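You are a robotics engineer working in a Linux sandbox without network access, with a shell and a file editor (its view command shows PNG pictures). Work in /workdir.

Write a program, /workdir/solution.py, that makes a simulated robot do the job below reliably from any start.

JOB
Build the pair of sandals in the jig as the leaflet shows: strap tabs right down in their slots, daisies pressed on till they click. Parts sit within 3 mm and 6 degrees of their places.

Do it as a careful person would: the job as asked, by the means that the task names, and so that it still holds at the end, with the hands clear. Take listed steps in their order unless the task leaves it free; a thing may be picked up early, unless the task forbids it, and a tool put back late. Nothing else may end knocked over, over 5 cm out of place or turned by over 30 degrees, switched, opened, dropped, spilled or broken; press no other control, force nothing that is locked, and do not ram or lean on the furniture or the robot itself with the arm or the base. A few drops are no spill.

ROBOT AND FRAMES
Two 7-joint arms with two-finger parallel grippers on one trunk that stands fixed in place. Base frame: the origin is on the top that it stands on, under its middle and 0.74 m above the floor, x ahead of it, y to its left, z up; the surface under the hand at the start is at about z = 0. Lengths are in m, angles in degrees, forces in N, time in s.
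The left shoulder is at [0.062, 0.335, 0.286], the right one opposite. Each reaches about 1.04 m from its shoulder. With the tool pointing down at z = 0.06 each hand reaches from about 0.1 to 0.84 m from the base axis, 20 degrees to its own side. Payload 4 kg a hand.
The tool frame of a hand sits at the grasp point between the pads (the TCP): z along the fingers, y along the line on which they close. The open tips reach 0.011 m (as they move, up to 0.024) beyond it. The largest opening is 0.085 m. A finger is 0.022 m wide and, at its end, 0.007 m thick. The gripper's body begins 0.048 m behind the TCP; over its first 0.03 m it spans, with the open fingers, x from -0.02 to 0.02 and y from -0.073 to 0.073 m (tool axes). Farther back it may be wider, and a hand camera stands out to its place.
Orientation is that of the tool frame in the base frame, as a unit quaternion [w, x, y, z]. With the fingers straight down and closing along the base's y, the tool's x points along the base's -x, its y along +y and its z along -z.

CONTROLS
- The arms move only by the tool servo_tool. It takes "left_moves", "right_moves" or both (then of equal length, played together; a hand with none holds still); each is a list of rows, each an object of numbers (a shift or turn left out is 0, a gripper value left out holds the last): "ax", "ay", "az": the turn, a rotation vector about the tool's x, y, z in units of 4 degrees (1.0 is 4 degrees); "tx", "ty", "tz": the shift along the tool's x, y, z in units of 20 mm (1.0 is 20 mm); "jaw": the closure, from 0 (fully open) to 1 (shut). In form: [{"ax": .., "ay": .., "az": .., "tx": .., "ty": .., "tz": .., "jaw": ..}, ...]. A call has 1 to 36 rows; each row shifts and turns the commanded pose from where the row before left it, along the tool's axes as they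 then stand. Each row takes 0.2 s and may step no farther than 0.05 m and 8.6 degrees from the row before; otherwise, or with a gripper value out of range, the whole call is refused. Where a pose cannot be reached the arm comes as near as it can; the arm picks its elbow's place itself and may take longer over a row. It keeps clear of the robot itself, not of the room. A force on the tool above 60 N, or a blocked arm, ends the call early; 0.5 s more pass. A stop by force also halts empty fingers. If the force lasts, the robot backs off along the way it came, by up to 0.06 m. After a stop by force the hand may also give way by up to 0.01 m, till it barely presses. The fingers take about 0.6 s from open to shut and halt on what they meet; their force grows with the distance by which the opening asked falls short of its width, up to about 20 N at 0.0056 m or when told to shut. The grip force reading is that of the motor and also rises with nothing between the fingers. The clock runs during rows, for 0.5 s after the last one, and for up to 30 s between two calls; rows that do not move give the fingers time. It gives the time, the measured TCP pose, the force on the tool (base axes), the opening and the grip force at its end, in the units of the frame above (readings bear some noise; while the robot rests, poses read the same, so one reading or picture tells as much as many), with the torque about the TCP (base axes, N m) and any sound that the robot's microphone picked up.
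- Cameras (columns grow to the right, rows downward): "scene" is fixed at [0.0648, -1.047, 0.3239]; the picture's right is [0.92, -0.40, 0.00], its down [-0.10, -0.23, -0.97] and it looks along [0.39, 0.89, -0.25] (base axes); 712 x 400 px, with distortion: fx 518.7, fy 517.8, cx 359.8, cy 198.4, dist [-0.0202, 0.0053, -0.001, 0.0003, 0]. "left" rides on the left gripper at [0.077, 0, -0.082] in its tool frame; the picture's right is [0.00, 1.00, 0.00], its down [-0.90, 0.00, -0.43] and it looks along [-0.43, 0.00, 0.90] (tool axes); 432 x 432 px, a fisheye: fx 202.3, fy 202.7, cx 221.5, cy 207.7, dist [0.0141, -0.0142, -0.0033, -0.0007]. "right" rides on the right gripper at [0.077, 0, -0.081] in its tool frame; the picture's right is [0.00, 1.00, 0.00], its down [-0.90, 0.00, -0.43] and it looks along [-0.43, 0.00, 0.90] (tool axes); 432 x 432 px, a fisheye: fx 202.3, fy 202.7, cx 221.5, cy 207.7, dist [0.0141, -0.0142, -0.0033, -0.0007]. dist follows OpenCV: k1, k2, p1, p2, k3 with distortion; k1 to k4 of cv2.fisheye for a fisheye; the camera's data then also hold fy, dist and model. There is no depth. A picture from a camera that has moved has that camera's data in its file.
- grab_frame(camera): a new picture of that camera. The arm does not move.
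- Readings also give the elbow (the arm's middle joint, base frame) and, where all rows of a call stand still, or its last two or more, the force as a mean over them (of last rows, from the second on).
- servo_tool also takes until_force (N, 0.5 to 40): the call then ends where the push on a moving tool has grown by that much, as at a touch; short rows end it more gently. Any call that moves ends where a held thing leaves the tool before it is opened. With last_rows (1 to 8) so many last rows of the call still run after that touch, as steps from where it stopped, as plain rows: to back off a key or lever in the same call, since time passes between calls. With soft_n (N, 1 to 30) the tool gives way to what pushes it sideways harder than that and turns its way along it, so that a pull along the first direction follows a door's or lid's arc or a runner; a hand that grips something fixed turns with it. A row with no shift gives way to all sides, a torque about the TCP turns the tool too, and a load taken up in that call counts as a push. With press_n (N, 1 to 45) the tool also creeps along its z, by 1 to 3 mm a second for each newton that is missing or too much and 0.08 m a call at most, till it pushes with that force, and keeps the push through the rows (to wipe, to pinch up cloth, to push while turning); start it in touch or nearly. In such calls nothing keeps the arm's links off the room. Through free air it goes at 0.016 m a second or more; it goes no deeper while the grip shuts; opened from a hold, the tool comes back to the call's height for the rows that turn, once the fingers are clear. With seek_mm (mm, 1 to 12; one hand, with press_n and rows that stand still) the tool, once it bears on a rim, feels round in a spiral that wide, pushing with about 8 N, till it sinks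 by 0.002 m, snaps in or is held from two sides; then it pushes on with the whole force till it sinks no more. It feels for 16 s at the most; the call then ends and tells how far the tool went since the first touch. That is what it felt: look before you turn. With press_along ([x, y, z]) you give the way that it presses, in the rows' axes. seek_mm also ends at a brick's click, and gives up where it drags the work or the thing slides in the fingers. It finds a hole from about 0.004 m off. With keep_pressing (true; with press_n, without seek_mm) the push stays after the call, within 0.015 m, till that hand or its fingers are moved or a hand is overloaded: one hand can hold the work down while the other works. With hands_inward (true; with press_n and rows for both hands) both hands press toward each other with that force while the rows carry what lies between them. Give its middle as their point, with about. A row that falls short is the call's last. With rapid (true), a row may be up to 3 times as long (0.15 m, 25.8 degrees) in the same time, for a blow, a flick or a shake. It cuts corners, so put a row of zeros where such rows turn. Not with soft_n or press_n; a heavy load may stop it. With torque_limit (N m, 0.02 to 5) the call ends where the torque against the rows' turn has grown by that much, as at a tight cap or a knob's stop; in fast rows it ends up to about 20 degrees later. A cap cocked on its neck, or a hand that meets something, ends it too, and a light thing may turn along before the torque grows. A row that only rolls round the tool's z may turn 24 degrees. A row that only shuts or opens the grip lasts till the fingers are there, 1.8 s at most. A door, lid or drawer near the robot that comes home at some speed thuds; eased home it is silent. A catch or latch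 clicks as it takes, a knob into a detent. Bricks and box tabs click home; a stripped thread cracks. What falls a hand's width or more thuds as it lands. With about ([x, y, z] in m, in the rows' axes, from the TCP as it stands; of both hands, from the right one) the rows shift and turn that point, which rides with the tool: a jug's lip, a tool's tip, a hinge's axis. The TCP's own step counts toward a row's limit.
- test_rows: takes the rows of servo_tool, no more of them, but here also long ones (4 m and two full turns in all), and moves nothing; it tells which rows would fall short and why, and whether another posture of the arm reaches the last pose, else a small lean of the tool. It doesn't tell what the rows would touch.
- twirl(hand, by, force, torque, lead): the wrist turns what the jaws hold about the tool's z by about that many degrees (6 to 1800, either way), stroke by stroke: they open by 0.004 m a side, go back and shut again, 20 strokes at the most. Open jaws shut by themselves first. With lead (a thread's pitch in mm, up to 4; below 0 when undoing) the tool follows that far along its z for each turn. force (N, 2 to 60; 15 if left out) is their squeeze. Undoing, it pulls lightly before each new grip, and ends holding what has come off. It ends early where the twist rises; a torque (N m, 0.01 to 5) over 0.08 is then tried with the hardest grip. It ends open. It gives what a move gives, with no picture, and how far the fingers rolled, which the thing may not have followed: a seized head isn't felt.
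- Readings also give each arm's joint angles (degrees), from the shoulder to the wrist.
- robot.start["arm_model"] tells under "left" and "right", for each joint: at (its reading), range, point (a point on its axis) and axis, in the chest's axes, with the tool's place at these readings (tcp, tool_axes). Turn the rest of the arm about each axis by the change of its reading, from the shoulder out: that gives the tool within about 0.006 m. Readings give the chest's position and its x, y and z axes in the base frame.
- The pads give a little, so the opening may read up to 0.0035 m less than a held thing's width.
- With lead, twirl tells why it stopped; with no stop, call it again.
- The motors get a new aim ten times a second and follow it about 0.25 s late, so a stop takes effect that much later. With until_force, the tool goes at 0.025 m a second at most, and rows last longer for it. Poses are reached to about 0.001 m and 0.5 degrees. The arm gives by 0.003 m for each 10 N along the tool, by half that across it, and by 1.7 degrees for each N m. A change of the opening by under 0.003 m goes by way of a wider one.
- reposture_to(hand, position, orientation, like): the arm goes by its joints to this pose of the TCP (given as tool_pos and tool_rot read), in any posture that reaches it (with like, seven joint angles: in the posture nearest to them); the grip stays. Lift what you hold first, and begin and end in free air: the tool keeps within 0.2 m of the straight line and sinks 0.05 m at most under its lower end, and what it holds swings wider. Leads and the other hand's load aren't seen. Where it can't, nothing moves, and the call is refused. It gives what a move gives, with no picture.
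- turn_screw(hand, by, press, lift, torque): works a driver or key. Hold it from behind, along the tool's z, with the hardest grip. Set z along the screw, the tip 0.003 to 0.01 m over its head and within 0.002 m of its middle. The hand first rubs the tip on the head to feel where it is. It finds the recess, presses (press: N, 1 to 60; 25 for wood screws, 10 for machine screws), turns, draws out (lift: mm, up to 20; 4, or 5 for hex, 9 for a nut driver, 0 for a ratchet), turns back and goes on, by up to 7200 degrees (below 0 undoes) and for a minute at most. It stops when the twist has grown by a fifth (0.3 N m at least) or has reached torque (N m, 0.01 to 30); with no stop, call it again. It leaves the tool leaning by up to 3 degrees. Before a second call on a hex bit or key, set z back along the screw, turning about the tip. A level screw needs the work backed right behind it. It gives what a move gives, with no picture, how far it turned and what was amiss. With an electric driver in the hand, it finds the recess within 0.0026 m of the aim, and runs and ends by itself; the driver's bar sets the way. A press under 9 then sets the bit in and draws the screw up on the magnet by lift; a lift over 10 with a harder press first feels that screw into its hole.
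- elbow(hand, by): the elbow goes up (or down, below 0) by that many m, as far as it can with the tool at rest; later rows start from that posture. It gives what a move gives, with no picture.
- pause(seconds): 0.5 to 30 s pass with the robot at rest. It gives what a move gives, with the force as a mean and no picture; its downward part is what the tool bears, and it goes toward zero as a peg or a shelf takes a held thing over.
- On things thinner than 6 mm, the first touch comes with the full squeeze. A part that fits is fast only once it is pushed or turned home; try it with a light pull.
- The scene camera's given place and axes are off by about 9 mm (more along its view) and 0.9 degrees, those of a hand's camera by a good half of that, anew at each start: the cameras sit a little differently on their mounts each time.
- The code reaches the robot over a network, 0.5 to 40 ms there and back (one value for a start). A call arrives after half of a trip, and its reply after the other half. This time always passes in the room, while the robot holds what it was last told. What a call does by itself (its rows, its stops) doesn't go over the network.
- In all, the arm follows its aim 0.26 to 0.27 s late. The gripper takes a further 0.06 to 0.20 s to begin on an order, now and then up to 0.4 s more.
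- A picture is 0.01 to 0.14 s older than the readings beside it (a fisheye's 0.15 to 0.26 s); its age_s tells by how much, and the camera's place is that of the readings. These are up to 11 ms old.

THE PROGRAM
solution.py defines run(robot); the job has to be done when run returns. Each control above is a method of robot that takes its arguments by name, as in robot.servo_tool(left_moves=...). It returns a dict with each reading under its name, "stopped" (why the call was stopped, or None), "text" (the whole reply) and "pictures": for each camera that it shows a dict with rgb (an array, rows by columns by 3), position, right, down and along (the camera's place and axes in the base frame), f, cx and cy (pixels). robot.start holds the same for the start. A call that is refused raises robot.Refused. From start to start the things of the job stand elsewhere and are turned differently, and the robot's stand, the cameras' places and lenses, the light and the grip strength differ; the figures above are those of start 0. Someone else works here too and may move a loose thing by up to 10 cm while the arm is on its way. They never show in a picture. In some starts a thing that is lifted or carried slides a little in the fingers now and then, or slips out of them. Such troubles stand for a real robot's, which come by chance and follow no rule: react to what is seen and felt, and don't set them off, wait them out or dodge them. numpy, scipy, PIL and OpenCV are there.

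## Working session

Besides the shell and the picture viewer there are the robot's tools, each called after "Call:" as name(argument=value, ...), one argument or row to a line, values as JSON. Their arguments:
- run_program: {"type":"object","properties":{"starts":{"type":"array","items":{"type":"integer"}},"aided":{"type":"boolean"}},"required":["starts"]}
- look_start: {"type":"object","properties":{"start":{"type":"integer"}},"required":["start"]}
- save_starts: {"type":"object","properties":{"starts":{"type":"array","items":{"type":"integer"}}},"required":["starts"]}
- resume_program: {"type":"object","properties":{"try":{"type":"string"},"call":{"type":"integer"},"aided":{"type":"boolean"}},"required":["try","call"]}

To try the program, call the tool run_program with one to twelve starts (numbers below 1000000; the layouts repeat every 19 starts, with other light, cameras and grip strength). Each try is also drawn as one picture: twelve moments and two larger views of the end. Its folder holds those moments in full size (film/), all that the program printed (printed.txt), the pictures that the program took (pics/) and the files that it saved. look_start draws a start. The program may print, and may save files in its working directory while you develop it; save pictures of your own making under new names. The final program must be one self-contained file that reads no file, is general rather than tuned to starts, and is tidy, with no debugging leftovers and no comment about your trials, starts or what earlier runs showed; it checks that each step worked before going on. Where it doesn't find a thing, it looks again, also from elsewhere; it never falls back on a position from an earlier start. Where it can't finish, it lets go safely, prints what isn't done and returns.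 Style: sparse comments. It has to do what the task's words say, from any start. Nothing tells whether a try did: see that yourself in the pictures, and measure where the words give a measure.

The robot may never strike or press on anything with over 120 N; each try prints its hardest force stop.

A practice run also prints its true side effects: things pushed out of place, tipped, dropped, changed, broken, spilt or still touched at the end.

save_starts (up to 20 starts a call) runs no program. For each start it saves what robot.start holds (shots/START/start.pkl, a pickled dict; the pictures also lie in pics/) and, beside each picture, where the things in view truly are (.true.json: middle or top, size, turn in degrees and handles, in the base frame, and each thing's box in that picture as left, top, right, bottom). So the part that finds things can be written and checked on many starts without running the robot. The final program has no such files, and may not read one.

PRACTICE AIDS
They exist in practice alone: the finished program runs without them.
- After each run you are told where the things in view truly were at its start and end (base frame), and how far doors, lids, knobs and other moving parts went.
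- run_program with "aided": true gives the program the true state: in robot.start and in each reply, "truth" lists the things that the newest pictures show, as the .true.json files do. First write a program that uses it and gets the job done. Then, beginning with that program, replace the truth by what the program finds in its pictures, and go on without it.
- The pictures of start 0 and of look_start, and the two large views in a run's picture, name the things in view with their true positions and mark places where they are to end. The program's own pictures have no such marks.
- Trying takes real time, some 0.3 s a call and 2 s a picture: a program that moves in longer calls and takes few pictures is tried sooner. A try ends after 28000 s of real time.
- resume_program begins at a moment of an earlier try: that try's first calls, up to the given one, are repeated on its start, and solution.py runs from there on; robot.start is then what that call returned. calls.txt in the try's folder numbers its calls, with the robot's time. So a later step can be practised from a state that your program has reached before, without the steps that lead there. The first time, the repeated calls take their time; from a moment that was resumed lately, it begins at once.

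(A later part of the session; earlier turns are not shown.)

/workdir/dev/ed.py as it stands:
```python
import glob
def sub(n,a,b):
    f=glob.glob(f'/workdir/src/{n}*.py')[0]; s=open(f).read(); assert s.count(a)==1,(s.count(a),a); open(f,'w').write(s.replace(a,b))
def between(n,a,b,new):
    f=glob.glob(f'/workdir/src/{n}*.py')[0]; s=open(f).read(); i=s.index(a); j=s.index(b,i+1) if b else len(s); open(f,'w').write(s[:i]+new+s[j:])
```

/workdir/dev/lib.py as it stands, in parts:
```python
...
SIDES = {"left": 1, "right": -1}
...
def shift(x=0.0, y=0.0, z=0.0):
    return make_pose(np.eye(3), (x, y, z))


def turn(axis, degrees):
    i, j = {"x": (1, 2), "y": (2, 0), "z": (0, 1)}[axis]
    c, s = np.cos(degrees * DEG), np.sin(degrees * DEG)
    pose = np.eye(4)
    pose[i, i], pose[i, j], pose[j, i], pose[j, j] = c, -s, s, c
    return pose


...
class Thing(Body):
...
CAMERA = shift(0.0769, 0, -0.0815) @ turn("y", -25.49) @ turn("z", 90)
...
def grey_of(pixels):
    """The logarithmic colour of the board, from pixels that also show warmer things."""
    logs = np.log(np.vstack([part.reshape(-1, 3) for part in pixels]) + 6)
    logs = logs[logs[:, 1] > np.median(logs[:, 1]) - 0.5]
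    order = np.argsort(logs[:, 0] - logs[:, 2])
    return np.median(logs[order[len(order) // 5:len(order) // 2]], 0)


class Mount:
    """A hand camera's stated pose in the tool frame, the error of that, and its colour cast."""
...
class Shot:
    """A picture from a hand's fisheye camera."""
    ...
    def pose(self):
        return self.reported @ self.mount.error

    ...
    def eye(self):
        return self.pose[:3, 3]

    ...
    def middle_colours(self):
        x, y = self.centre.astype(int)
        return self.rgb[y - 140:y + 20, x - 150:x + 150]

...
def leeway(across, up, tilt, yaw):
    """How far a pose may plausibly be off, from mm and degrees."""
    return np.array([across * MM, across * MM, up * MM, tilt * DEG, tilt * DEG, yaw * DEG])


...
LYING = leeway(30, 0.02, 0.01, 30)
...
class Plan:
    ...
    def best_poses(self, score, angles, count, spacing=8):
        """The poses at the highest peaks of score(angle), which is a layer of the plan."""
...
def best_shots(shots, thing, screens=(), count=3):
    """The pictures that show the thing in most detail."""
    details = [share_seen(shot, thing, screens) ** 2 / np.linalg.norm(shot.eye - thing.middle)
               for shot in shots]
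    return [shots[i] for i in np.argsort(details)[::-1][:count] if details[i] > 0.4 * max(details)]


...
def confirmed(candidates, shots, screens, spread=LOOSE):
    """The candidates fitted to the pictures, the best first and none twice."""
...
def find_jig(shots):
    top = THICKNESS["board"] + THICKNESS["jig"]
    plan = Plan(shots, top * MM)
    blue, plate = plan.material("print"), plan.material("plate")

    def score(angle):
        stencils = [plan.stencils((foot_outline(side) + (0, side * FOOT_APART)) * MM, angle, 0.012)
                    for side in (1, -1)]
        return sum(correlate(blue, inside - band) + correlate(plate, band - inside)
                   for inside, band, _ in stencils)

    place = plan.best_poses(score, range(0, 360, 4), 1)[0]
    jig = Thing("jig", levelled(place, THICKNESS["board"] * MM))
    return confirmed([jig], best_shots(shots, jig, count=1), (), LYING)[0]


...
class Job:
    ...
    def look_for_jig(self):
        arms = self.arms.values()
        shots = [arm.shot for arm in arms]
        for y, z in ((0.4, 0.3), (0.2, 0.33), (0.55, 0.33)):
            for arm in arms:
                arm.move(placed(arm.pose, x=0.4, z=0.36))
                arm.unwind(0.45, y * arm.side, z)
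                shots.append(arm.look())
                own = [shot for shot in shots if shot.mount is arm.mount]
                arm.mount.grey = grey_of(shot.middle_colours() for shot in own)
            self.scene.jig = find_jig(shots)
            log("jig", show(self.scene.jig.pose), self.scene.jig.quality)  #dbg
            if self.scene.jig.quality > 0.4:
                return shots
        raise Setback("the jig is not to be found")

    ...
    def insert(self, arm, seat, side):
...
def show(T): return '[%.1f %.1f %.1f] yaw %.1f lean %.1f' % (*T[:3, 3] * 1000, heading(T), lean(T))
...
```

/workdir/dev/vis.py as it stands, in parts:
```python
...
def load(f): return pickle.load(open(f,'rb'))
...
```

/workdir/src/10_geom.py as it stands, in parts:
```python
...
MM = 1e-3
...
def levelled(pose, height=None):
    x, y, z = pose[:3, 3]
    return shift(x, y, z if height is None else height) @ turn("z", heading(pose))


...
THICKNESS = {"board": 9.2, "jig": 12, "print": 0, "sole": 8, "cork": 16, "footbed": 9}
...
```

View /workdir/v/a.png

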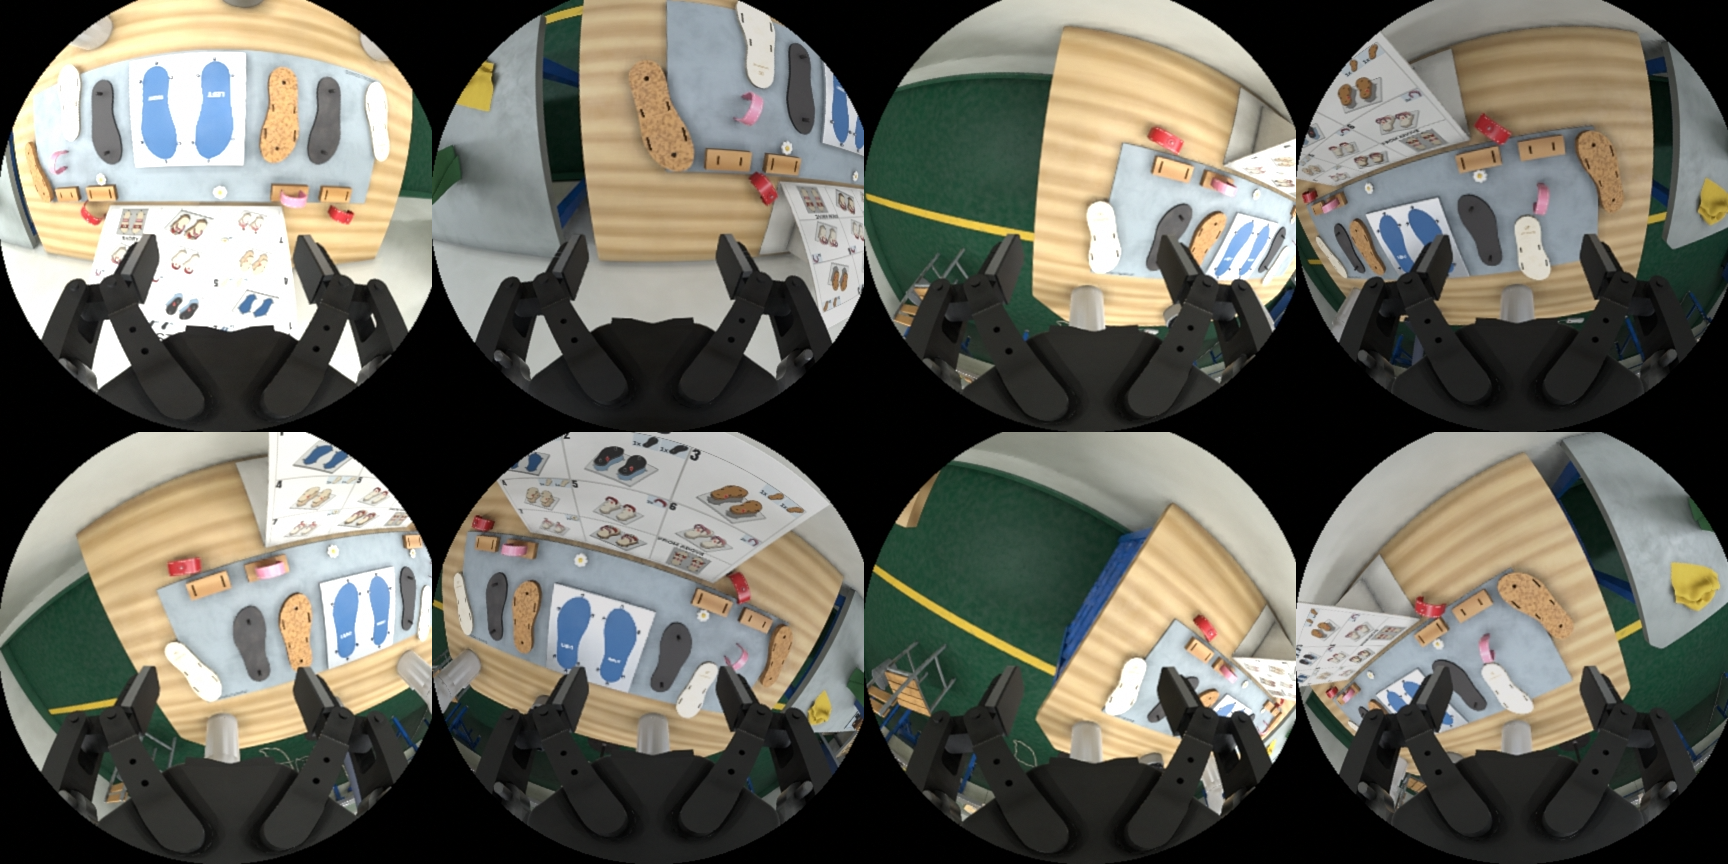

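```bash
cd /workdir && cat runs/032_start173/pics/005_left.json; echo; cat dev/tv.py; sed -n 1,80p src/40_arm.py
```

```text
{"position": [0.5252, 0.4124, 0.3813], "right": [0.1727, -0.985, 0.0019], "down": [-0.8895, -0.155, 0.4298], "along": [-0.423, -0.0759, -0.9029], "f": 202.3, "cx": 221.5, "cy": 207.7, "fy": 202.7, "dist": [0.0141, -0.0142, -0.0033, -0.0007], "model": "fisheye", "age_s": 0.233}
import sys,pickle,time,glob;sys.path.insert(0,'/workdir/dev')
from lib import *
import lib
from vis import load,grid
np.set_printoptions(precision=2,suppress=True,linewidth=170)
def mounts(start): return {h:Mount(start['pictures'][h],np.array(start[h+'_tool_pos'])) for h in SIDES}
def show(T): return '[%.1f %.1f %.1f] yaw %.1f lean %.1f'%(*T[:3,3]*1000,heading(T),lean(T))
def overlay(shot,shape,pose,k=3,size=None,others=(),reach=2):
    im=cv2.resize(shot.rgb[...,::-1].astype(np.uint8),None,fx=k,fy=k,interpolation=cv2.INTER_CUBIC)
    for e in shape.edges_on_end if 60<lean(pose)<120 else shape.edges:
        P,px,n=visible_edges(shot,shape,e,pose,others)
        if not len(P): continue
        off,ok=find_edges(shot,e,px,n,reach)
        for p,o,g in zip(px,off,ok):
            cv2.circle(im,tuple(int(round(v*8)) for v in (p+0.5)*k-0.5),6,(0,255,0) if g and abs(o)<0.7 else (0,255,255) if g else (255,0,0),-1,cv2.LINE_AA,3)
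    if size:
        c=shot.project(transform(pose,shape.middle))*k; im=cv2.getRectSubPix(im,size,tuple(float(round(v)) for v in c))
    return im
def closeups():
    S={}
    for run,st,n,x0 in (('004_start0',0,8,[0.289,-0.11]),('005_start4',4,4,[0.339,-0.01])):
        M=mounts(load(f'/workdir/shots/{st}/start.pkl'))
        for f in glob.glob(f'/workdir/runs/{run}/*.pkl'):
            p=load(f); S[st,f.split('/')[-1][:-4]]=Shot(p,M[p['hand']],p['width'])
        for h in SIDES:
            T,q=calibrate(M[h],[S[st,f'jig_{h}{i}'] for i in range(n)],shift(*x0,0.0092))
            print(h,show(T),'%.2f'%q,difference(M[h].error,np.eye(4))*1000,M[h].stated[:3,3]*1000)
    return S
def truth(st):
    import json
    out={}
    for f in sorted(glob.glob(f'/workdir/shots/{st%19}/pics/*.true.json')):
        T=json.load(open(f)); T=T['things'] if isinstance(T,dict) else T
        for t in T: out[t['name'],tuple(t['centre'])]=t
    return list(out.values())
def survey(st):
    d=f'/workdir/runs/007_start{st}/'; s0=load(d+'start.pkl'); M=mounts(s0); S={}
    for f in glob.glob(d+'*[0-9].pkl'):
        p=load(f); S[f.split('/')[-1][:-4]]=Shot(p,M[p['hand']],p['width'])
    for h in SIDES: S['start_'+h]=Shot(s0['pictures'][h],M[h],0.085)
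    return M,S
def versus(thing,T):
    key={'cork':'cork','sole':'sole'}.get(thing.kind,thing.kind); side={1:'left',-1:'right',0:''}[thing.side]
    c=[t for t in T if key in t['name'] and side in t['name']]
    t=min(c,key=lambda t:np.linalg.norm(t['centre']-thing.middle)); d=(thing.middle-t['centre'])*1e3
    return '%s%+d q%.2f d=%.0f,%.0f,%.0f lean %.0f/%d'%(thing.kind[:4],thing.side,thing.quality,*d,lean(thing.pose),t['tilt'])
def state(run,n=9999):
    fs=[f for f in glob.glob(f'/workdir/runs/{run}*/s[0-9]*.pkl')]; fs.sort(key=lambda f:int(f.split('/')[-1][1:-4]))
    return load(([f for f in fs if int(f.split('/')[-1][1:-4])<=n] or fs[:1])[-1])
_M={}
def mount(run,h):
    if (run,h) not in _M:
        S=state(run,0); m=_M[run,h]=Mount.__new__(Mount); m.arm_error=np.eye(4); m.grey=None; vars(m).update(S['arms'][SIDES[h]]['mount'])
        if m.grey is None:
            ring=transform(S['jig'][1],at_height(along_outline(1.2*shape_of('jig').prisms[0].outline,.005)[0],0))
            m.grey=grey_of([s.colours(ring) for s in [s for s in (pic(run,n) for n in pics(run) if 9<n<45) if s.name==h][:4]])
    return _M[run,h]
def pic(run,n):
    p=load(glob.glob(f'/workdir/runs/{run}*/p{n:03d}.pkl')[0]); s=Shot(p,mount(run,p['hand']),p['width']); s.held=p['held']; s.name=p['hand']; return s
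def pics(run): return sorted(int(f.split('/')[-1][1:-4]) for f in glob.glob(f'/workdir/runs/{run}*/p[0-9]*.pkl'))
def job(run,n):
    j=load_state(None,state(run,n))
    for a in j.arms.values(): a.mount=mount(run,a.name)
    return j
lib.log=lambda *a:print(*a); lib.draw=lambda *a:None


# ---------------------------------------------------------------- the arms

UPPER_ARM, FOREARM, HAND = 0.4208, 0.3143, 0.3095
WIDEST = 0.085
STAND_OFF = 0.07
STIFFNESS = 2200
ROW_LENGTH, ROW_ANGLE, MOST_ROWS = 0.04, 7, 36
DOWN = turn("x", 180)


class Setback(Exception):
    """A step did not go as it was meant to."""


def pointing_down(x, y, z, yaw=0.0):
    return shift(x, y, z) @ turn("z", yaw) @ DOWN


def wrist_of(tool):
    return tool[..., :3, 3] - HAND * tool[..., :3, 2]


def straight(start, end, step):
    change = difference(end, start)
    distance, angle = apart(end, start)
    count = int(max(distance / step, angle / ROW_ANGLE)) + 1
    return [nudged(start, change * (i + 1) / count) for i in range(count)]


class Arm:
    def __init__(self, robot, name):
        self.robot, self.name, self.side = robot, name, SIDES[name]
        axes = robot.start["arm_model"][name]["point"]
        self.shoulder = np.add(robot.start["chest position"], (*axes[0][:2], axes[1][2]))
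        self.held, self.grip, self.width, self.clicked = None, None, 0.0, False
        self.bias, self.dazzled = np.zeros(3), False
        self.mount = Mount(robot.start["pictures"][name], robot.start[f"{name}_tool_pos"])
        self.read(robot.start)
        self.shot = Shot(robot.start["pictures"][name], self.mount, self.opening)

    def read(self, reply):
        w, x, y, z = reply[f"{self.name}_tool_rot"]
        axes = Rotation.from_quat([x, y, z, w]).as_matrix()
        self.pose = make_pose(axes, reply[f"{self.name}_tool_pos"] - self.bias)
        self.opening = reply[f"{self.name}_gripper_width"]
        self.force = np.array(reply[f"{self.name}_wrist_force"])
        self.joints = np.array(reply[f"{self.name}_joint angles"])
        for sound in re.findall("snap|click|pop", reply.get("heard") or ""):
            self.clicked = sound != "pop"
        self.reply = reply

    def look(self):
        picture = self.robot.grab_frame(camera=self.name)["pictures"][self.name]
        self.shot = Shot(picture, self.mount, self.opening)
        self.bias += (self.pose - self.shot.tool)[:3, 3]
        self.pose = self.shot.tool
        keep(self, picture)  #dbg
        return self.shot

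    def bearing(self, point):
        way = point - self.shoulder
        return np.arctan2(way[..., 1], way[..., 0]) / DEG

    def skeleton(self, tool):
        """Shoulder, elbow (held upward), wrist and TCP."""
        wrist = wrist_of(tool)
        span = np.linalg.norm(wrist - self.shoulder, axis=-1, keepdims=True)
        out = (wrist - self.shoulder) / span
        along = (span ** 2 + UPPER_ARM ** 2 - FOREARM ** 2) / (2 * span)
        rise = np.sqrt(np.maximum(UPPER_ARM ** 2 - along ** 2, 0)) * unit(UP - out[..., 2:] * out)
        return [self.shoulder, self.shoulder + along * out + rise, wrist, tool[..., :3, 3]]

    def twist(self, tool):
        """How far the hand is turned from having its camera on the far side."""
        return wrap(heading(tool @ DOWN) - self.bearing(wrist_of(tool)))

    def strain(self, tool, slack=0):
        """How awkward each pose is for the arm; infinite where a joint comes near its stop."""
```

```bash
cd /workdir && cat build.sh && cat dev/lib.py | head -20 && cat > dev/jigt.py <<'E'
import sys,json,glob,os;sys.path.insert(0,'/workdir/dev')
from tv import *
from PIL import Image
def rawpics(run):
    out=[]
    for f in sorted(glob.glob(f'/workdir/runs/{run}/pics/*.json')):
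        if 'scene' in f or 'true' in f: continue
        p=json.load(open(f)); p['rgb']=np.array(Image.open(f[:-5]+'.png').convert('RGB')); p['hand']='left' if 'left' in f else 'right'; p['n']=os.path.basename(f)[:3]
        out.append(p)
        if len(out)>=16: break
    return out
def mk():
    m=Mount.__new__(Mount); m.stated=CAMERA; m.error=np.eye(4); m.grey=None; return m
if __name__=='__main__':
    P=rawpics(sys.argv[1]); M={h:mk() for h in SIDES}
    S=[Shot(p,M[p['hand']],0.085) for p in P]
    for n in (4,6,8):
        for h in SIDES:
            M[h].grey=grey_of(s.middle_colours() for s in S[:n] if s.mount is M[h]); print(h,np.exp(M[h].grey)-6)
        j=find_jig(S[:n]); print(n,show(j.pose),j.quality)
E
python3 dev/jigt.py 032_start173
```

```text
#!/bin/bash
cd /workdir; cat src/*.py > dev/lib.py
if [ "$1" = final ]; then cat src/[1-8]*.py | grep -v '#dbg$' > solution.py; else cat src/*.py "$@" > solution.py; fi
python3 -m py_compile solution.py
"""Builds the pair of sandals in the jig, in the order of the leaflet."""
import re
from collections import namedtuple
from contextlib import suppress
from copy import copy
from functools import cached_property, lru_cache, reduce
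from itertools import chain, cycle, islice, product
from operator import itemgetter

import cv2
import numpy as np
from scipy import ndimage
from scipy.interpolate import CubicSpline
from scipy.optimize import least_squares
from scipy.spatial import cKDTree
from scipy.spatial.distance import cdist
from scipy.spatial.transform import Rotation

MM = 1e-3
DEG = np.pi / 180
left [213. 226. 231.]
right [147. 151. 154.]
4 [280.0 -105.0 9.2] yaw -0.3 lean 0.0 0.3977017155565958
left [214. 227. 231.]
right [158. 164. 168.]
6 [280.1 -105.0 9.2] yaw -0.2 lean 0.0 0.3985528864522303
left [209. 218. 221.]
right [162. 168. 168.]
8 [280.1 -105.0 9.2] yaw -0.2 lean 0.0 0.3985528864522303
```

```bash
cd /workdir && ls runs | wc -l && ls runs | awk -F_ '$1>=17' | tr '\n' ' ' && cat > dev/jigt2.py <<'E'
from jigt import *
def one(run):
    P=rawpics(run); M={h:mk() for h in SIDES}
    if len(P)<4 or [p['hand'] for p in P[:4]]!=['left','right','left','right']: return
    S=[Shot(p,M[p['hand']],0.085) for p in P[:4]]
    for h in SIDES: M[h].grey=grey_of(s.middle_colours() for s in S if s.mount is M[h])
    j=find_jig(S)
    def q(pose,spread,s): return confirmed([Thing('jig',pose)],[s],(),spread)[0].quality
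    V=best_shots(S,j)
    sp=leeway(30,10,1.5,30)
    print(run,'grey',[int(np.exp(M[h].grey.mean())) for h in SIDES],'q%.2f'%j.quality,'lying',np.array([q(j.pose,LYING,s) for s in V]),'loose',np.array([q(j.pose,sp,s) for s in V]),'flip',np.array([q(j.pose@turn('z',180),sp,s) for s in V]),'off',np.array([q(j.pose@shift(0,.11),sp,s) for s in V]),flush=True)
for r in sys.argv[1:]: one(r)
E
R=$(ls runs | awk -F_ '$1>=22 && $1!=31 && $1!=27'); cd dev; echo $R | xargs -n 12 -P2 env OMP_NUM_THREADS=1 OPENBLAS_NUM_THREADS=1 timeout 550 python3 jigt2.py
```

```text
101
017_start76 017_start77 017_start78 017_start79 018_start80 018_start82 018_start95 018_start96 018_start97 018_start98 019_start82 020_start82 021_start82 022_start83 022_start84 022_start85 022_start86 022_start87 022_start88 022_start89 022_start90 022_start91 022_start92 022_start93 022_start94 023_start100 023_start101 023_start102 023_start107 023_start108 023_start109 023_start112 024_start12 024_start9 025_start114 025_start116 025_start117 025_start118 025_start126 025_start127 025_start128 026_start133 026_start138 026_start142 026_start145 026_start146 026_start150 026_start151 028_start126 028_start150 028_start152 028_start153 028_start158 028_start161 028_start164 029_start154 029_start155 029_start156 029_start159 029_start160 029_start162 029_start163 030_start157 030_start165 030_start166 030_start167 030_start168 030_start169 030_start170 031_start167 032_start171 032_start172 032_start173 032_start174 032_start175 032_start176 032_start177 023_start100 grey [189, 151] q0.73 lying [0.73 0.83 0.87] loose [0.97 0.96 0.94] flip [0.18 0.3  0.35] off [0.24 0.2  0.2 ]
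022_start83 grey [190, 179] q0.97 lying [0.97 0.76 0.8 ] loose [0.97 0.95 0.96] flip [0.17 0.3  0.38] off [0.2  0.24 0.26]
022_start84 grey [218, 199] q0.89 lying [0.89 0.62 0.85] loose [0.95 0.86 0.9 ] flip [0.15 0.24 0.44] off [0.14 0.18 0.26]
023_start101 grey [146, 170] q0.92 lying [0.92 0.96 0.9 ] loose [0.97 0.96 0.94] flip [0.16 0.27 0.46] off [0.19 0.25 0.31]
023_start102 grey [163, 160] q0.91 lying [0.91 0.93 0.93] loose [0.95 0.96 0.94] flip [0.18 0.28 0.24] off [0.18 0.25 0.27]
022_start85 grey [166, 168] q0.87 lying [0.87 0.93 0.9 ] loose [0.94 0.95 0.94] flip [0.14 0.28 0.39] off [0.18 0.26 0.28]
023_start107 grey [178, 222] q0.75 lying [0.75 0.69] loose [0.78 0.7 ] flip [0.3  0.38] off [0.34 0.17]
022_start86 grey [158, 168] q0.93 lying [0.93 0.9  0.57] loose [0.95 0.93 0.91] flip [0.18 0.44 0.3 ] off [0.21 0.31 0.16]
023_start108 grey [156, 148] q0.47 lying [0.47 0.9 ] loose [0.97 0.91] flip [0.14 0.26] off [0.22 0.18]
022_start87 grey [219, 196] q0.94 lying [0.94 0.65 0.81] loose [0.97 0.92 0.89] flip [0.19 0.26 0.29] off [0.26 0.12 0.16]
023_start109 grey [185, 157] q0.86 lying [0.86 0.91 0.89] loose [0.95 0.96 0.94] flip [0.18 0.21 0.44] off [0.19 0.28 0.3 ]
022_start88 grey [165, 180] q0.94 lying [0.94 0.86] loose [0.96 0.87] flip [0.33 0.28] off [0.31 0.24]
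023_start112 grey [224, 146] q0.87 lying [0.87 0.75 0.79] loose [0.96 0.76 0.85] flip [0.17 0.11 0.25] off [0.21 0.14 0.22]
022_start89 grey [227, 176] q0.76 lying [0.76 0.85 0.92] loose [0.93 0.95 0.96] flip [0.2  0.35 0.17] off [0.2  0.22 0.23]
024_start12 grey [190, 205] q0.37 lying [0.37 0.64 0.59] loose [0.68 0.66 0.64] flip [0.29 0.37 0.45] off [0.3  0.18 0.29]
022_start90 grey [208, 183] q0.77 lying [0.77 0.73 0.86] loose [0.95 0.94 0.91] flip [0.23 0.26 0.43] off [0.27 0.13 0.3 ]
024_start9 grey [162, 152] q0.50 lying [0.5  0.9  0.82] loose [0.95 0.96 0.94] flip [0.16 0.37 0.39] off [0.17 0.27 0.28]
022_start91 grey [157, 158] q0.94 lying [0.94 0.92 0.88] loose [0.94 0.96 0.95] flip [0.18 0.18 0.36] off [0.2  0.22 0.23]
025_start114 grey [160, 167] q0.74 lying [0.74 0.91 0.55] loose [0.97 0.91 0.82] flip [0.2  0.28 0.18] off [0.19 0.23 0.26]
022_start92 grey [186, 143] q0.90 lying [0.9  0.89 0.81] loose [0.97 0.92 0.96] flip [0.19 0.43 0.27] off [0.19 0.3  0.22]
025_start116 grey [231, 195] q0.71 lying [0.7  0.64 0.79] loose [0.83 0.78 0.92] flip [0.16 0.23 0.4 ] off [0.17 0.19 0.23]
022_start93 grey [203, 163] q0.68 lying [0.68 0.8  0.62] loose [0.91 0.87 0.75] flip [0.31 0.4  0.2 ] off [0.19 0.24 0.13]
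025_start117 grey [161, 172] q0.93 lying [0.93 0.52 0.85] loose [0.94 0.96 0.96] flip [0.2  0.19 0.36] off [0.25 0.18 0.27]
022_start94 grey [154, 179] q0.96 lying [0.96 0.94 0.94] loose [0.97 0.96 0.94] flip [0.17 0.21 0.33] off [0.18 0.25 0.26]
025_start118 grey [181, 191] q0.86 lying [0.86 0.77 0.89] loose [0.93 0.96 0.95] flip [0.15 0.2  0.32] off [0.17 0.23 0.29]
028_start150 grey [260, 198] q0.80 lying [0.8  0.   0.87] loose [0.96 0.   0.89] flip [0.22 0.   0.32] off [0.24 0.   0.22]
025_start126 grey [219, 206] q0.97 lying [0.97 0.45] loose [0.97 0.69] flip [0.18 0.28] off [0.22 0.29]
028_start152 grey [141, 151] q0.90 lying [0.58 0.9  0.64] loose [0.97 0.96 0.9 ] flip [0.22 0.22 0.25] off [0.23 0.19 0.21]
025_start127 grey [172, 154] q0.90 lying [0.9  0.7  0.86] loose [0.94 0.73 0.89] flip [0.25 0.28 0.43] off [0.18 0.22 0.27]
028_start153 grey [165, 178] q0.82 lying [0.82 0.84 0.92] loose [0.93 0.96 0.93] flip [0.15 0.31 0.32] off [0.18 0.23 0.26]
025_start128 grey [192, 185] q0.97 lying [0.97 0.83 0.93] loose [0.97 0.87 0.97] flip [0.18 0.47 0.24] off [0.2  0.3  0.22]
028_start158 grey [162, 162] q0.95 lying [0.95 0.95 0.75] loose [0.95 0.96 0.91] flip [0.18 0.21 0.27] off [0.2  0.24 0.18]
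026_start133 grey [159, 163] q0.60 lying [0.6  0.83 0.66] loose [0.96 0.97 0.7 ] flip [0.18 0.2  0.28] off [0.2  0.25 0.2 ]
028_start161 grey [167, 176] q0.95 lying [0.95 0.75 0.77] loose [0.95 0.97 0.95] flip [0.16 0.25 0.29] off [0.18 0.27 0.24]
026_start138 grey [178, 155] q0.85 lying [0.85 0.61 0.88] loose [0.95 0.96 0.95] flip [0.19 0.22 0.45] off [0.23 0.21 0.29]
028_start164 grey [178, 169] q0.87 lying [0.86 0.59] loose [0.87 0.64] flip [0.25 0.34] off [0.24 0.17]
026_start142 grey [226, 177] q0.76 lying [0.76 0.9  0.9 ] loose [0.92 0.91 0.93] flip [0.18 0.4  0.29] off [0.19 0.26 0.23]
029_start154 grey [189, 158] q0.88 lying [0.88 0.75 0.55] loose [0.89 0.85 0.79] flip [0.29 0.24 0.21] off [0.22 0.26 0.13]
026_start145 grey [157, 157] q0.95 lying [0.95 0.47] loose [0.96 0.85] flip [0.18 0.13] off [0.21 0.3 ]
029_start155 grey [161, 160] q0.95 lying [0.95 0.74 0.63] loose [0.96 0.97 0.96] flip [0.19 0.23 0.27] off [0.2  0.23 0.27]
026_start146 grey [194, 194] q0.75 lying [0.75 0.89 0.9 ] loose [0.9  0.94 0.91] flip [0.21 0.36 0.38] off [0.19 0.21 0.3 ]
029_start156 grey [174, 165] q0.87 lying [0.87 0.88 0.94] loose [0.93 0.88 0.94] flip [0.18 0.3  0.31] off [0.19 0.24 0.28]
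026_start150 grey [260, 197] q0.80 lying [0.8  0.   0.87] loose [0.96 0.   0.88] flip [0.22 0.   0.33] off [0.25 0.   0.21]
029_start159 grey [164, 158] q0.73 lying [0.73 0.93 0.73] loose [0.97 0.94 0.96] flip [0.17 0.3  0.29] off [0.18 0.26 0.27]
026_start151 grey [254, 171] q0.45 lying [0.45 0.52 0.92] loose [0.81 0.84 0.93] flip [0.18 0.44 0.31] off [0.2  0.29 0.29]
029_start160 grey [175, 243] q0.85 lying [0.85 0.74] loose [0.95 0.92] flip [0.18 0.34] off [0.18 0.26]
028_start126 grey [219, 206] q0.97 lying [0.97 0.45] loose [0.97 0.69] flip [0.18 0.28] off [0.22 0.29]
029_start162 grey [212, 165] q0.88 lying [0.95 0.88 0.78] loose [0.96 0.95 0.91] flip [0.19 0.25 0.23] off [0.2  0.28 0.17]
029_start163 grey [175, 180] q0.97 lying [0.97 0.94 0.91] loose [0.97 0.95 0.92] flip [0.19 0.2  0.33] off [0.25 0.21 0.17]
032_start175 grey [173, 154] q0.92 lying [0.92 0.96 0.94] loose [0.96 0.96 0.96] flip [0.16 0.22 0.32] off [0.19 0.27 0.3 ]
030_start157 grey [191, 188] q0.96 lying [0.96 0.73 0.86] loose [0.97 0.9  0.93] flip [0.16 0.46 0.26] off [0.18 0.3  0.21]
032_start176 grey [198, 166] q0.61 lying [0.61 0.83 0.85] loose [0.97 0.96 0.92] flip [0.17 0.2  0.42] off [0.24 0.21 0.31]
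030_start165 grey [194, 156] q0.92 lying [0.92 0.77 0.86] loose [0.93 0.95 0.92] flip [0.22 0.33 0.43] off [0.19 0.19 0.29]
032_start177 grey [175, 161] q0.71 lying [0.71 0.89 0.87] loose [0.97 0.96 0.88] flip [0.18 0.21 0.31] off [0.18 0.22 0.18]
030_start166 grey [198, 174] q0.56 lying [0.56 0.67 0.85] loose [0.96 0.94 0.93] flip [0.19 0.29 0.44] off [0.26 0.2  0.28]
030_start167 grey [186, 182] q0.68 lying [0.68 0.67 0.82] loose [0.9  0.98 0.95] flip [0.22 0.33 0.34] off [0.21 0.24 0.3 ]
030_start168 grey [162, 165] q0.88 lying [0.88 0.55 0.94] loose [0.95 0.94 0.94] flip [0.16 0.33 0.42] off [0.18 0.25 0.29]
030_start169 grey [171, 160] q0.87 lying [0.87 0.96 0.87] loose [0.95 0.96 0.88] flip [0.21 0.16 0.35] off [0.26 0.15 0.24]
030_start170 grey [192, 168] q0.86 lying [0.86 0.58 0.84] loose [0.88 0.96 0.95] flip [0.18 0.24 0.32] off [0.2  0.18 0.3 ]
032_start171 grey [165, 186] q0.79 lying [0.79] loose [0.96] flip [0.15] off [0.18]
032_start172 grey [130, 147] q0.63 lying [0.63 0.97 0.93] loose [0.96 0.97 0.95] flip [0.14 0.23 0.33] off [0.18 0.26 0.24]
032_start173 grey [229, 156] q0.40 lying [0.4] loose [0.75] flip [0.18] off [0.19]
032_start174 grey [144, 153] q0.95 lying [0.95 0.81 0.94] loose [0.96 0.96 0.94] flip [0.17 0.3  0.35] off [0.2  0.25 0.27]
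```

```bash
cd /workdir && grep -n "SURE =" src/*.py && python3 - <<'E'
import sys; sys.path.insert(0,'dev')
from ed import *
sub('30','''    place = plan.best_poses(score, range(0, 360, 4), 1)[0]
    jig = Thing("jig", levelled(place, THICKNESS["board"] * MM))
    return confirmed([jig], best_shots(shots, jig, count=1), (), LYING)[0]
''','''    height = THICKNESS["board"] * MM
    jig = Thing("jig", levelled(plan.best_poses(score, range(0, 360, 4), 1)[0], height))
    # The cameras are not calibrated yet, so each picture gets its own height and tilt.
    fits = [confirmed([copy(jig)], [shot], (), leeway(30, 10, 1.5, 30))[0]
            for shot in best_shots(shots, jig)]
    jig = max(fits, key=lambda fit: fit.quality, default=jig)
    jig.pose = levelled(jig.pose, height)
    return jig
''')
sub('70','if self.scene.jig.quality > 0.4:','if self.scene.jig.quality > 0.5:')
E
grep -n "class Thing" -A22 src/10_geom.py; ./build.sh; python3 dev/jigt.py 032_start173; python3 dev/jigt.py 024_start12 | head -3
grep -h calibrated runs/02[2-9]*/log.txt runs/03*/log.txt | awk '{print $NF}' | sort -n | head -12 | tr '\n' ' '; echo; head -30 runs/030_start165/log.txt
```

```text
src/60_work.py:5:SURE = 0.5
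425:class Thing(Body):
426-    def __init__(self, kind, pose, side=0):
427-        super().__init__(shape_of(kind, side), pose)
428-        self.kind, self.side, self.quality = kind, side, 0.0
left [213. 226. 231.]
right [147. 151. 154.]
4 [280.8 -106.9 9.2] yaw -0.3 lean 0.0 0.751368416635911
left [214. 227. 231.]
right [158. 164. 168.]
6 [290.8 -104.6 9.2] yaw -0.1 lean 0.0 0.9441044690849751
left [209. 218. 221.]
right [162. 168. 168.]
8 [290.8 -104.6 9.2] yaw -0.1 lean 0.0 0.9448625947292415
left [195. 185. 174.]
right [205. 203. 192.]
4 [239.1 -86.9 9.2] yaw 177.0 lean 0.0 0.6774479879989568
0.16268214975199852 0.16907631206119875 0.19455686122671081 0.7883741814596587 0.7933476496470829 0.828741970585878 0.9000286819388327 0.9025243084417552 0.9222064806623891 0.9225158899322206 0.9290401257526976 0.9302532138141052 
   1     2    . left 6  err 0.6 0.0 [399.9 -35.3 360.4] F [ 0.8 -0.4  0.5] J [ 37  27 -19  62   8  91 127] w 85.1 
   2     9    . left UNWIND  err 0.5 0.2 [450.3 400.  299.6] F [ 0.4 -0.9 -0.1] J [-9 13  2 93  0 74  1] w 85.1 
   3    10    . left 2  err 0.1 0.0 [450.3 399.9 299.7] F [-0.4  0.4 -0.3] J [-9 13  1 93  0 74  1] w 85.1 
   5    11    . right 5  err 1.9 0.0 [ 398.9 -571.7  360.1] F [-0.6  0.2  0.6] J [  -7   16   39   81  -10   86 -134] w 85.3 
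   6    19    . right UNWIND  err 0.5 0.2 [ 450.4 -400.1  300.3] F [-0.5 -0.2 -0.5] J [-9 13  2 93  0 74  1] w 85.3 
   7    20    . right 2  err 0.1 0.1 [ 450.4 -400.2  300.2] F [ 0.9 -0.6  0.1] J [-9 13  2 93  0 74  1] w 85.3 
   8    20 jig [293.5 -146.2 9.2] yaw 88.0 lean 0.0 0.9236964784856895
   9    20 TEST every row is in reach
  10    26    . right 6  err 0.9 0.2 [ 429.8 -519.4  200.7] F [0.1 1.4 0.7] J [-21  21   9 102  -4  57   4] w 85.3 
  11    32    . left 25  err 1.8 0.5 [ 322.7 -121.8  107.2] F [-0.3  0.4  0.4] J [ 40  46 -35  86  29  58  56] w 85.1 
  13    35    . left 15  err 0.7 0.4 [ 298.4 -155.2  150.2] F [ 0.4 -0.2 -0.3] J [ 58  56 -15  51  11  94  -6] w 85.1 
  15    39    . left 16  err 0.7 0.6 [ 258.6 -159.5  108.1] F [ 0.   0.  -0.1] J [ 70  41   4  86  -4  54 -85] w 85.1 
  17    42    . left 11  err 0.9 0.3 [ 345.6 -180.6  268.3] F [ 1.1 -0.1  0.3] J [ 57  40  -8  56   6  84 -30] w 85.1 
  18    42 calibrated [294.3 -146.2 9.2] yaw 88.6 lean 0.0 0.9000286819388327
  20    47    . left 20  err 3.5 0.2 [429.6 519.6 203.4] F [-0.1  0.9  0.1] J [-12  21  21 102  -8  59   9] w 85.1 
  21    52    . right 23  err 1.1 0.3 [ 307.9 -181.   108. ] F [-0.5 -0.2  1. ] J [  7  21 -29 130  18  33  62] w 85.3 
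  23    56    . right 15  err 1.4 0.1 [ 303.2 -140.   150.6] F [-0.4  0.4  0.4] J [ 30  27 -10 107   4  66  -5] w 85.3 
  25    59    . right 16  err 1.0 0.3 [ 268.9 -119.5  107.7] F [0.  0.3 0.6] J [ 53  18  10 130  -6  32 -86] w 85.3 
  27    62    . right 11  err 1.1 0.3 [ 356.2 -138.3  269.3] F [-0.3  0.2 -1.2] J [ 37   8   4 105  -1  67 -24] w 85.3 
  28    62 calibrated [294.3 -145.3 9.2] yaw 89.0 lean 0.0 0.9225158899322206
  30    66    . right 14  err 1.2 0.3 [ 420.4 -364.4  249.5] F [-0.4  0.2  0. ] J [ 16  11  26 106  -6  64 -63] w 85.3 
  33    69    . right 13  err 1.0 0.3 [ 520.1 -505.7  309.1] F [-0.3  0.1  1. ] J [-12  26  16  73  -7  82  27] w 85.3 
  36    72    . right 13  err 1.1 0.2 [ 420.9 -665.9  249.9] F [1.1 0.7 0.3] J [-41  28   3  81  -2  72 120] w 85.3 
  39    76    . right 17  err 0.2 0.2 [ 430.  -520.1  200.2] F [0.4 0.6 0.4] J [-11  22  23 102 -10  58  10] w 85.3 
  41    80    . left 14  err 0.7 0.4 [419.6  74.3 249.6] F [ 0.1 -0.2  0.7] J [  48   21   17   92   -6   68 -104] w 85.1 
  44    83    . left 13  err 1.5 0.2 [519.7 215.9 309.1] F [-0.9 -0.2  0. ] J [ 17  23   6  77  -2  80 -12] w 85.1 
  47    86    . left 13  err 1.1 0.4 [419.5 373.9 249.3] F [-0.2 -0.2  0.1] J [ -9  11  -2 105   0  64  82] w 85.1 
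  48    86 furniture ['[374.0 -160.6 -0.0] yaw -0.1 lean 0.0', '[650.0 -185.0 0.0] yaw -0.5 lean 0.0', '[747.1 -161.0 0.0] yaw -0.1 lean 0.0']
  48    86 survey sole [(-1, '[344.5 -344.7 10.6] yaw 0.0 lean 0.5', '0.94'), (1, '[344.5 128.9 9.8] yaw 0.0 lean 0.2', '0.90')]
  48    86 survey cork [(-1, '[254.7 -566.5 7.1] yaw 170.7 lean 0.5', '0.83'), (1, '[344.3 24.1 9.9] yaw -0.2 lean 0.3', '0.77')]
```

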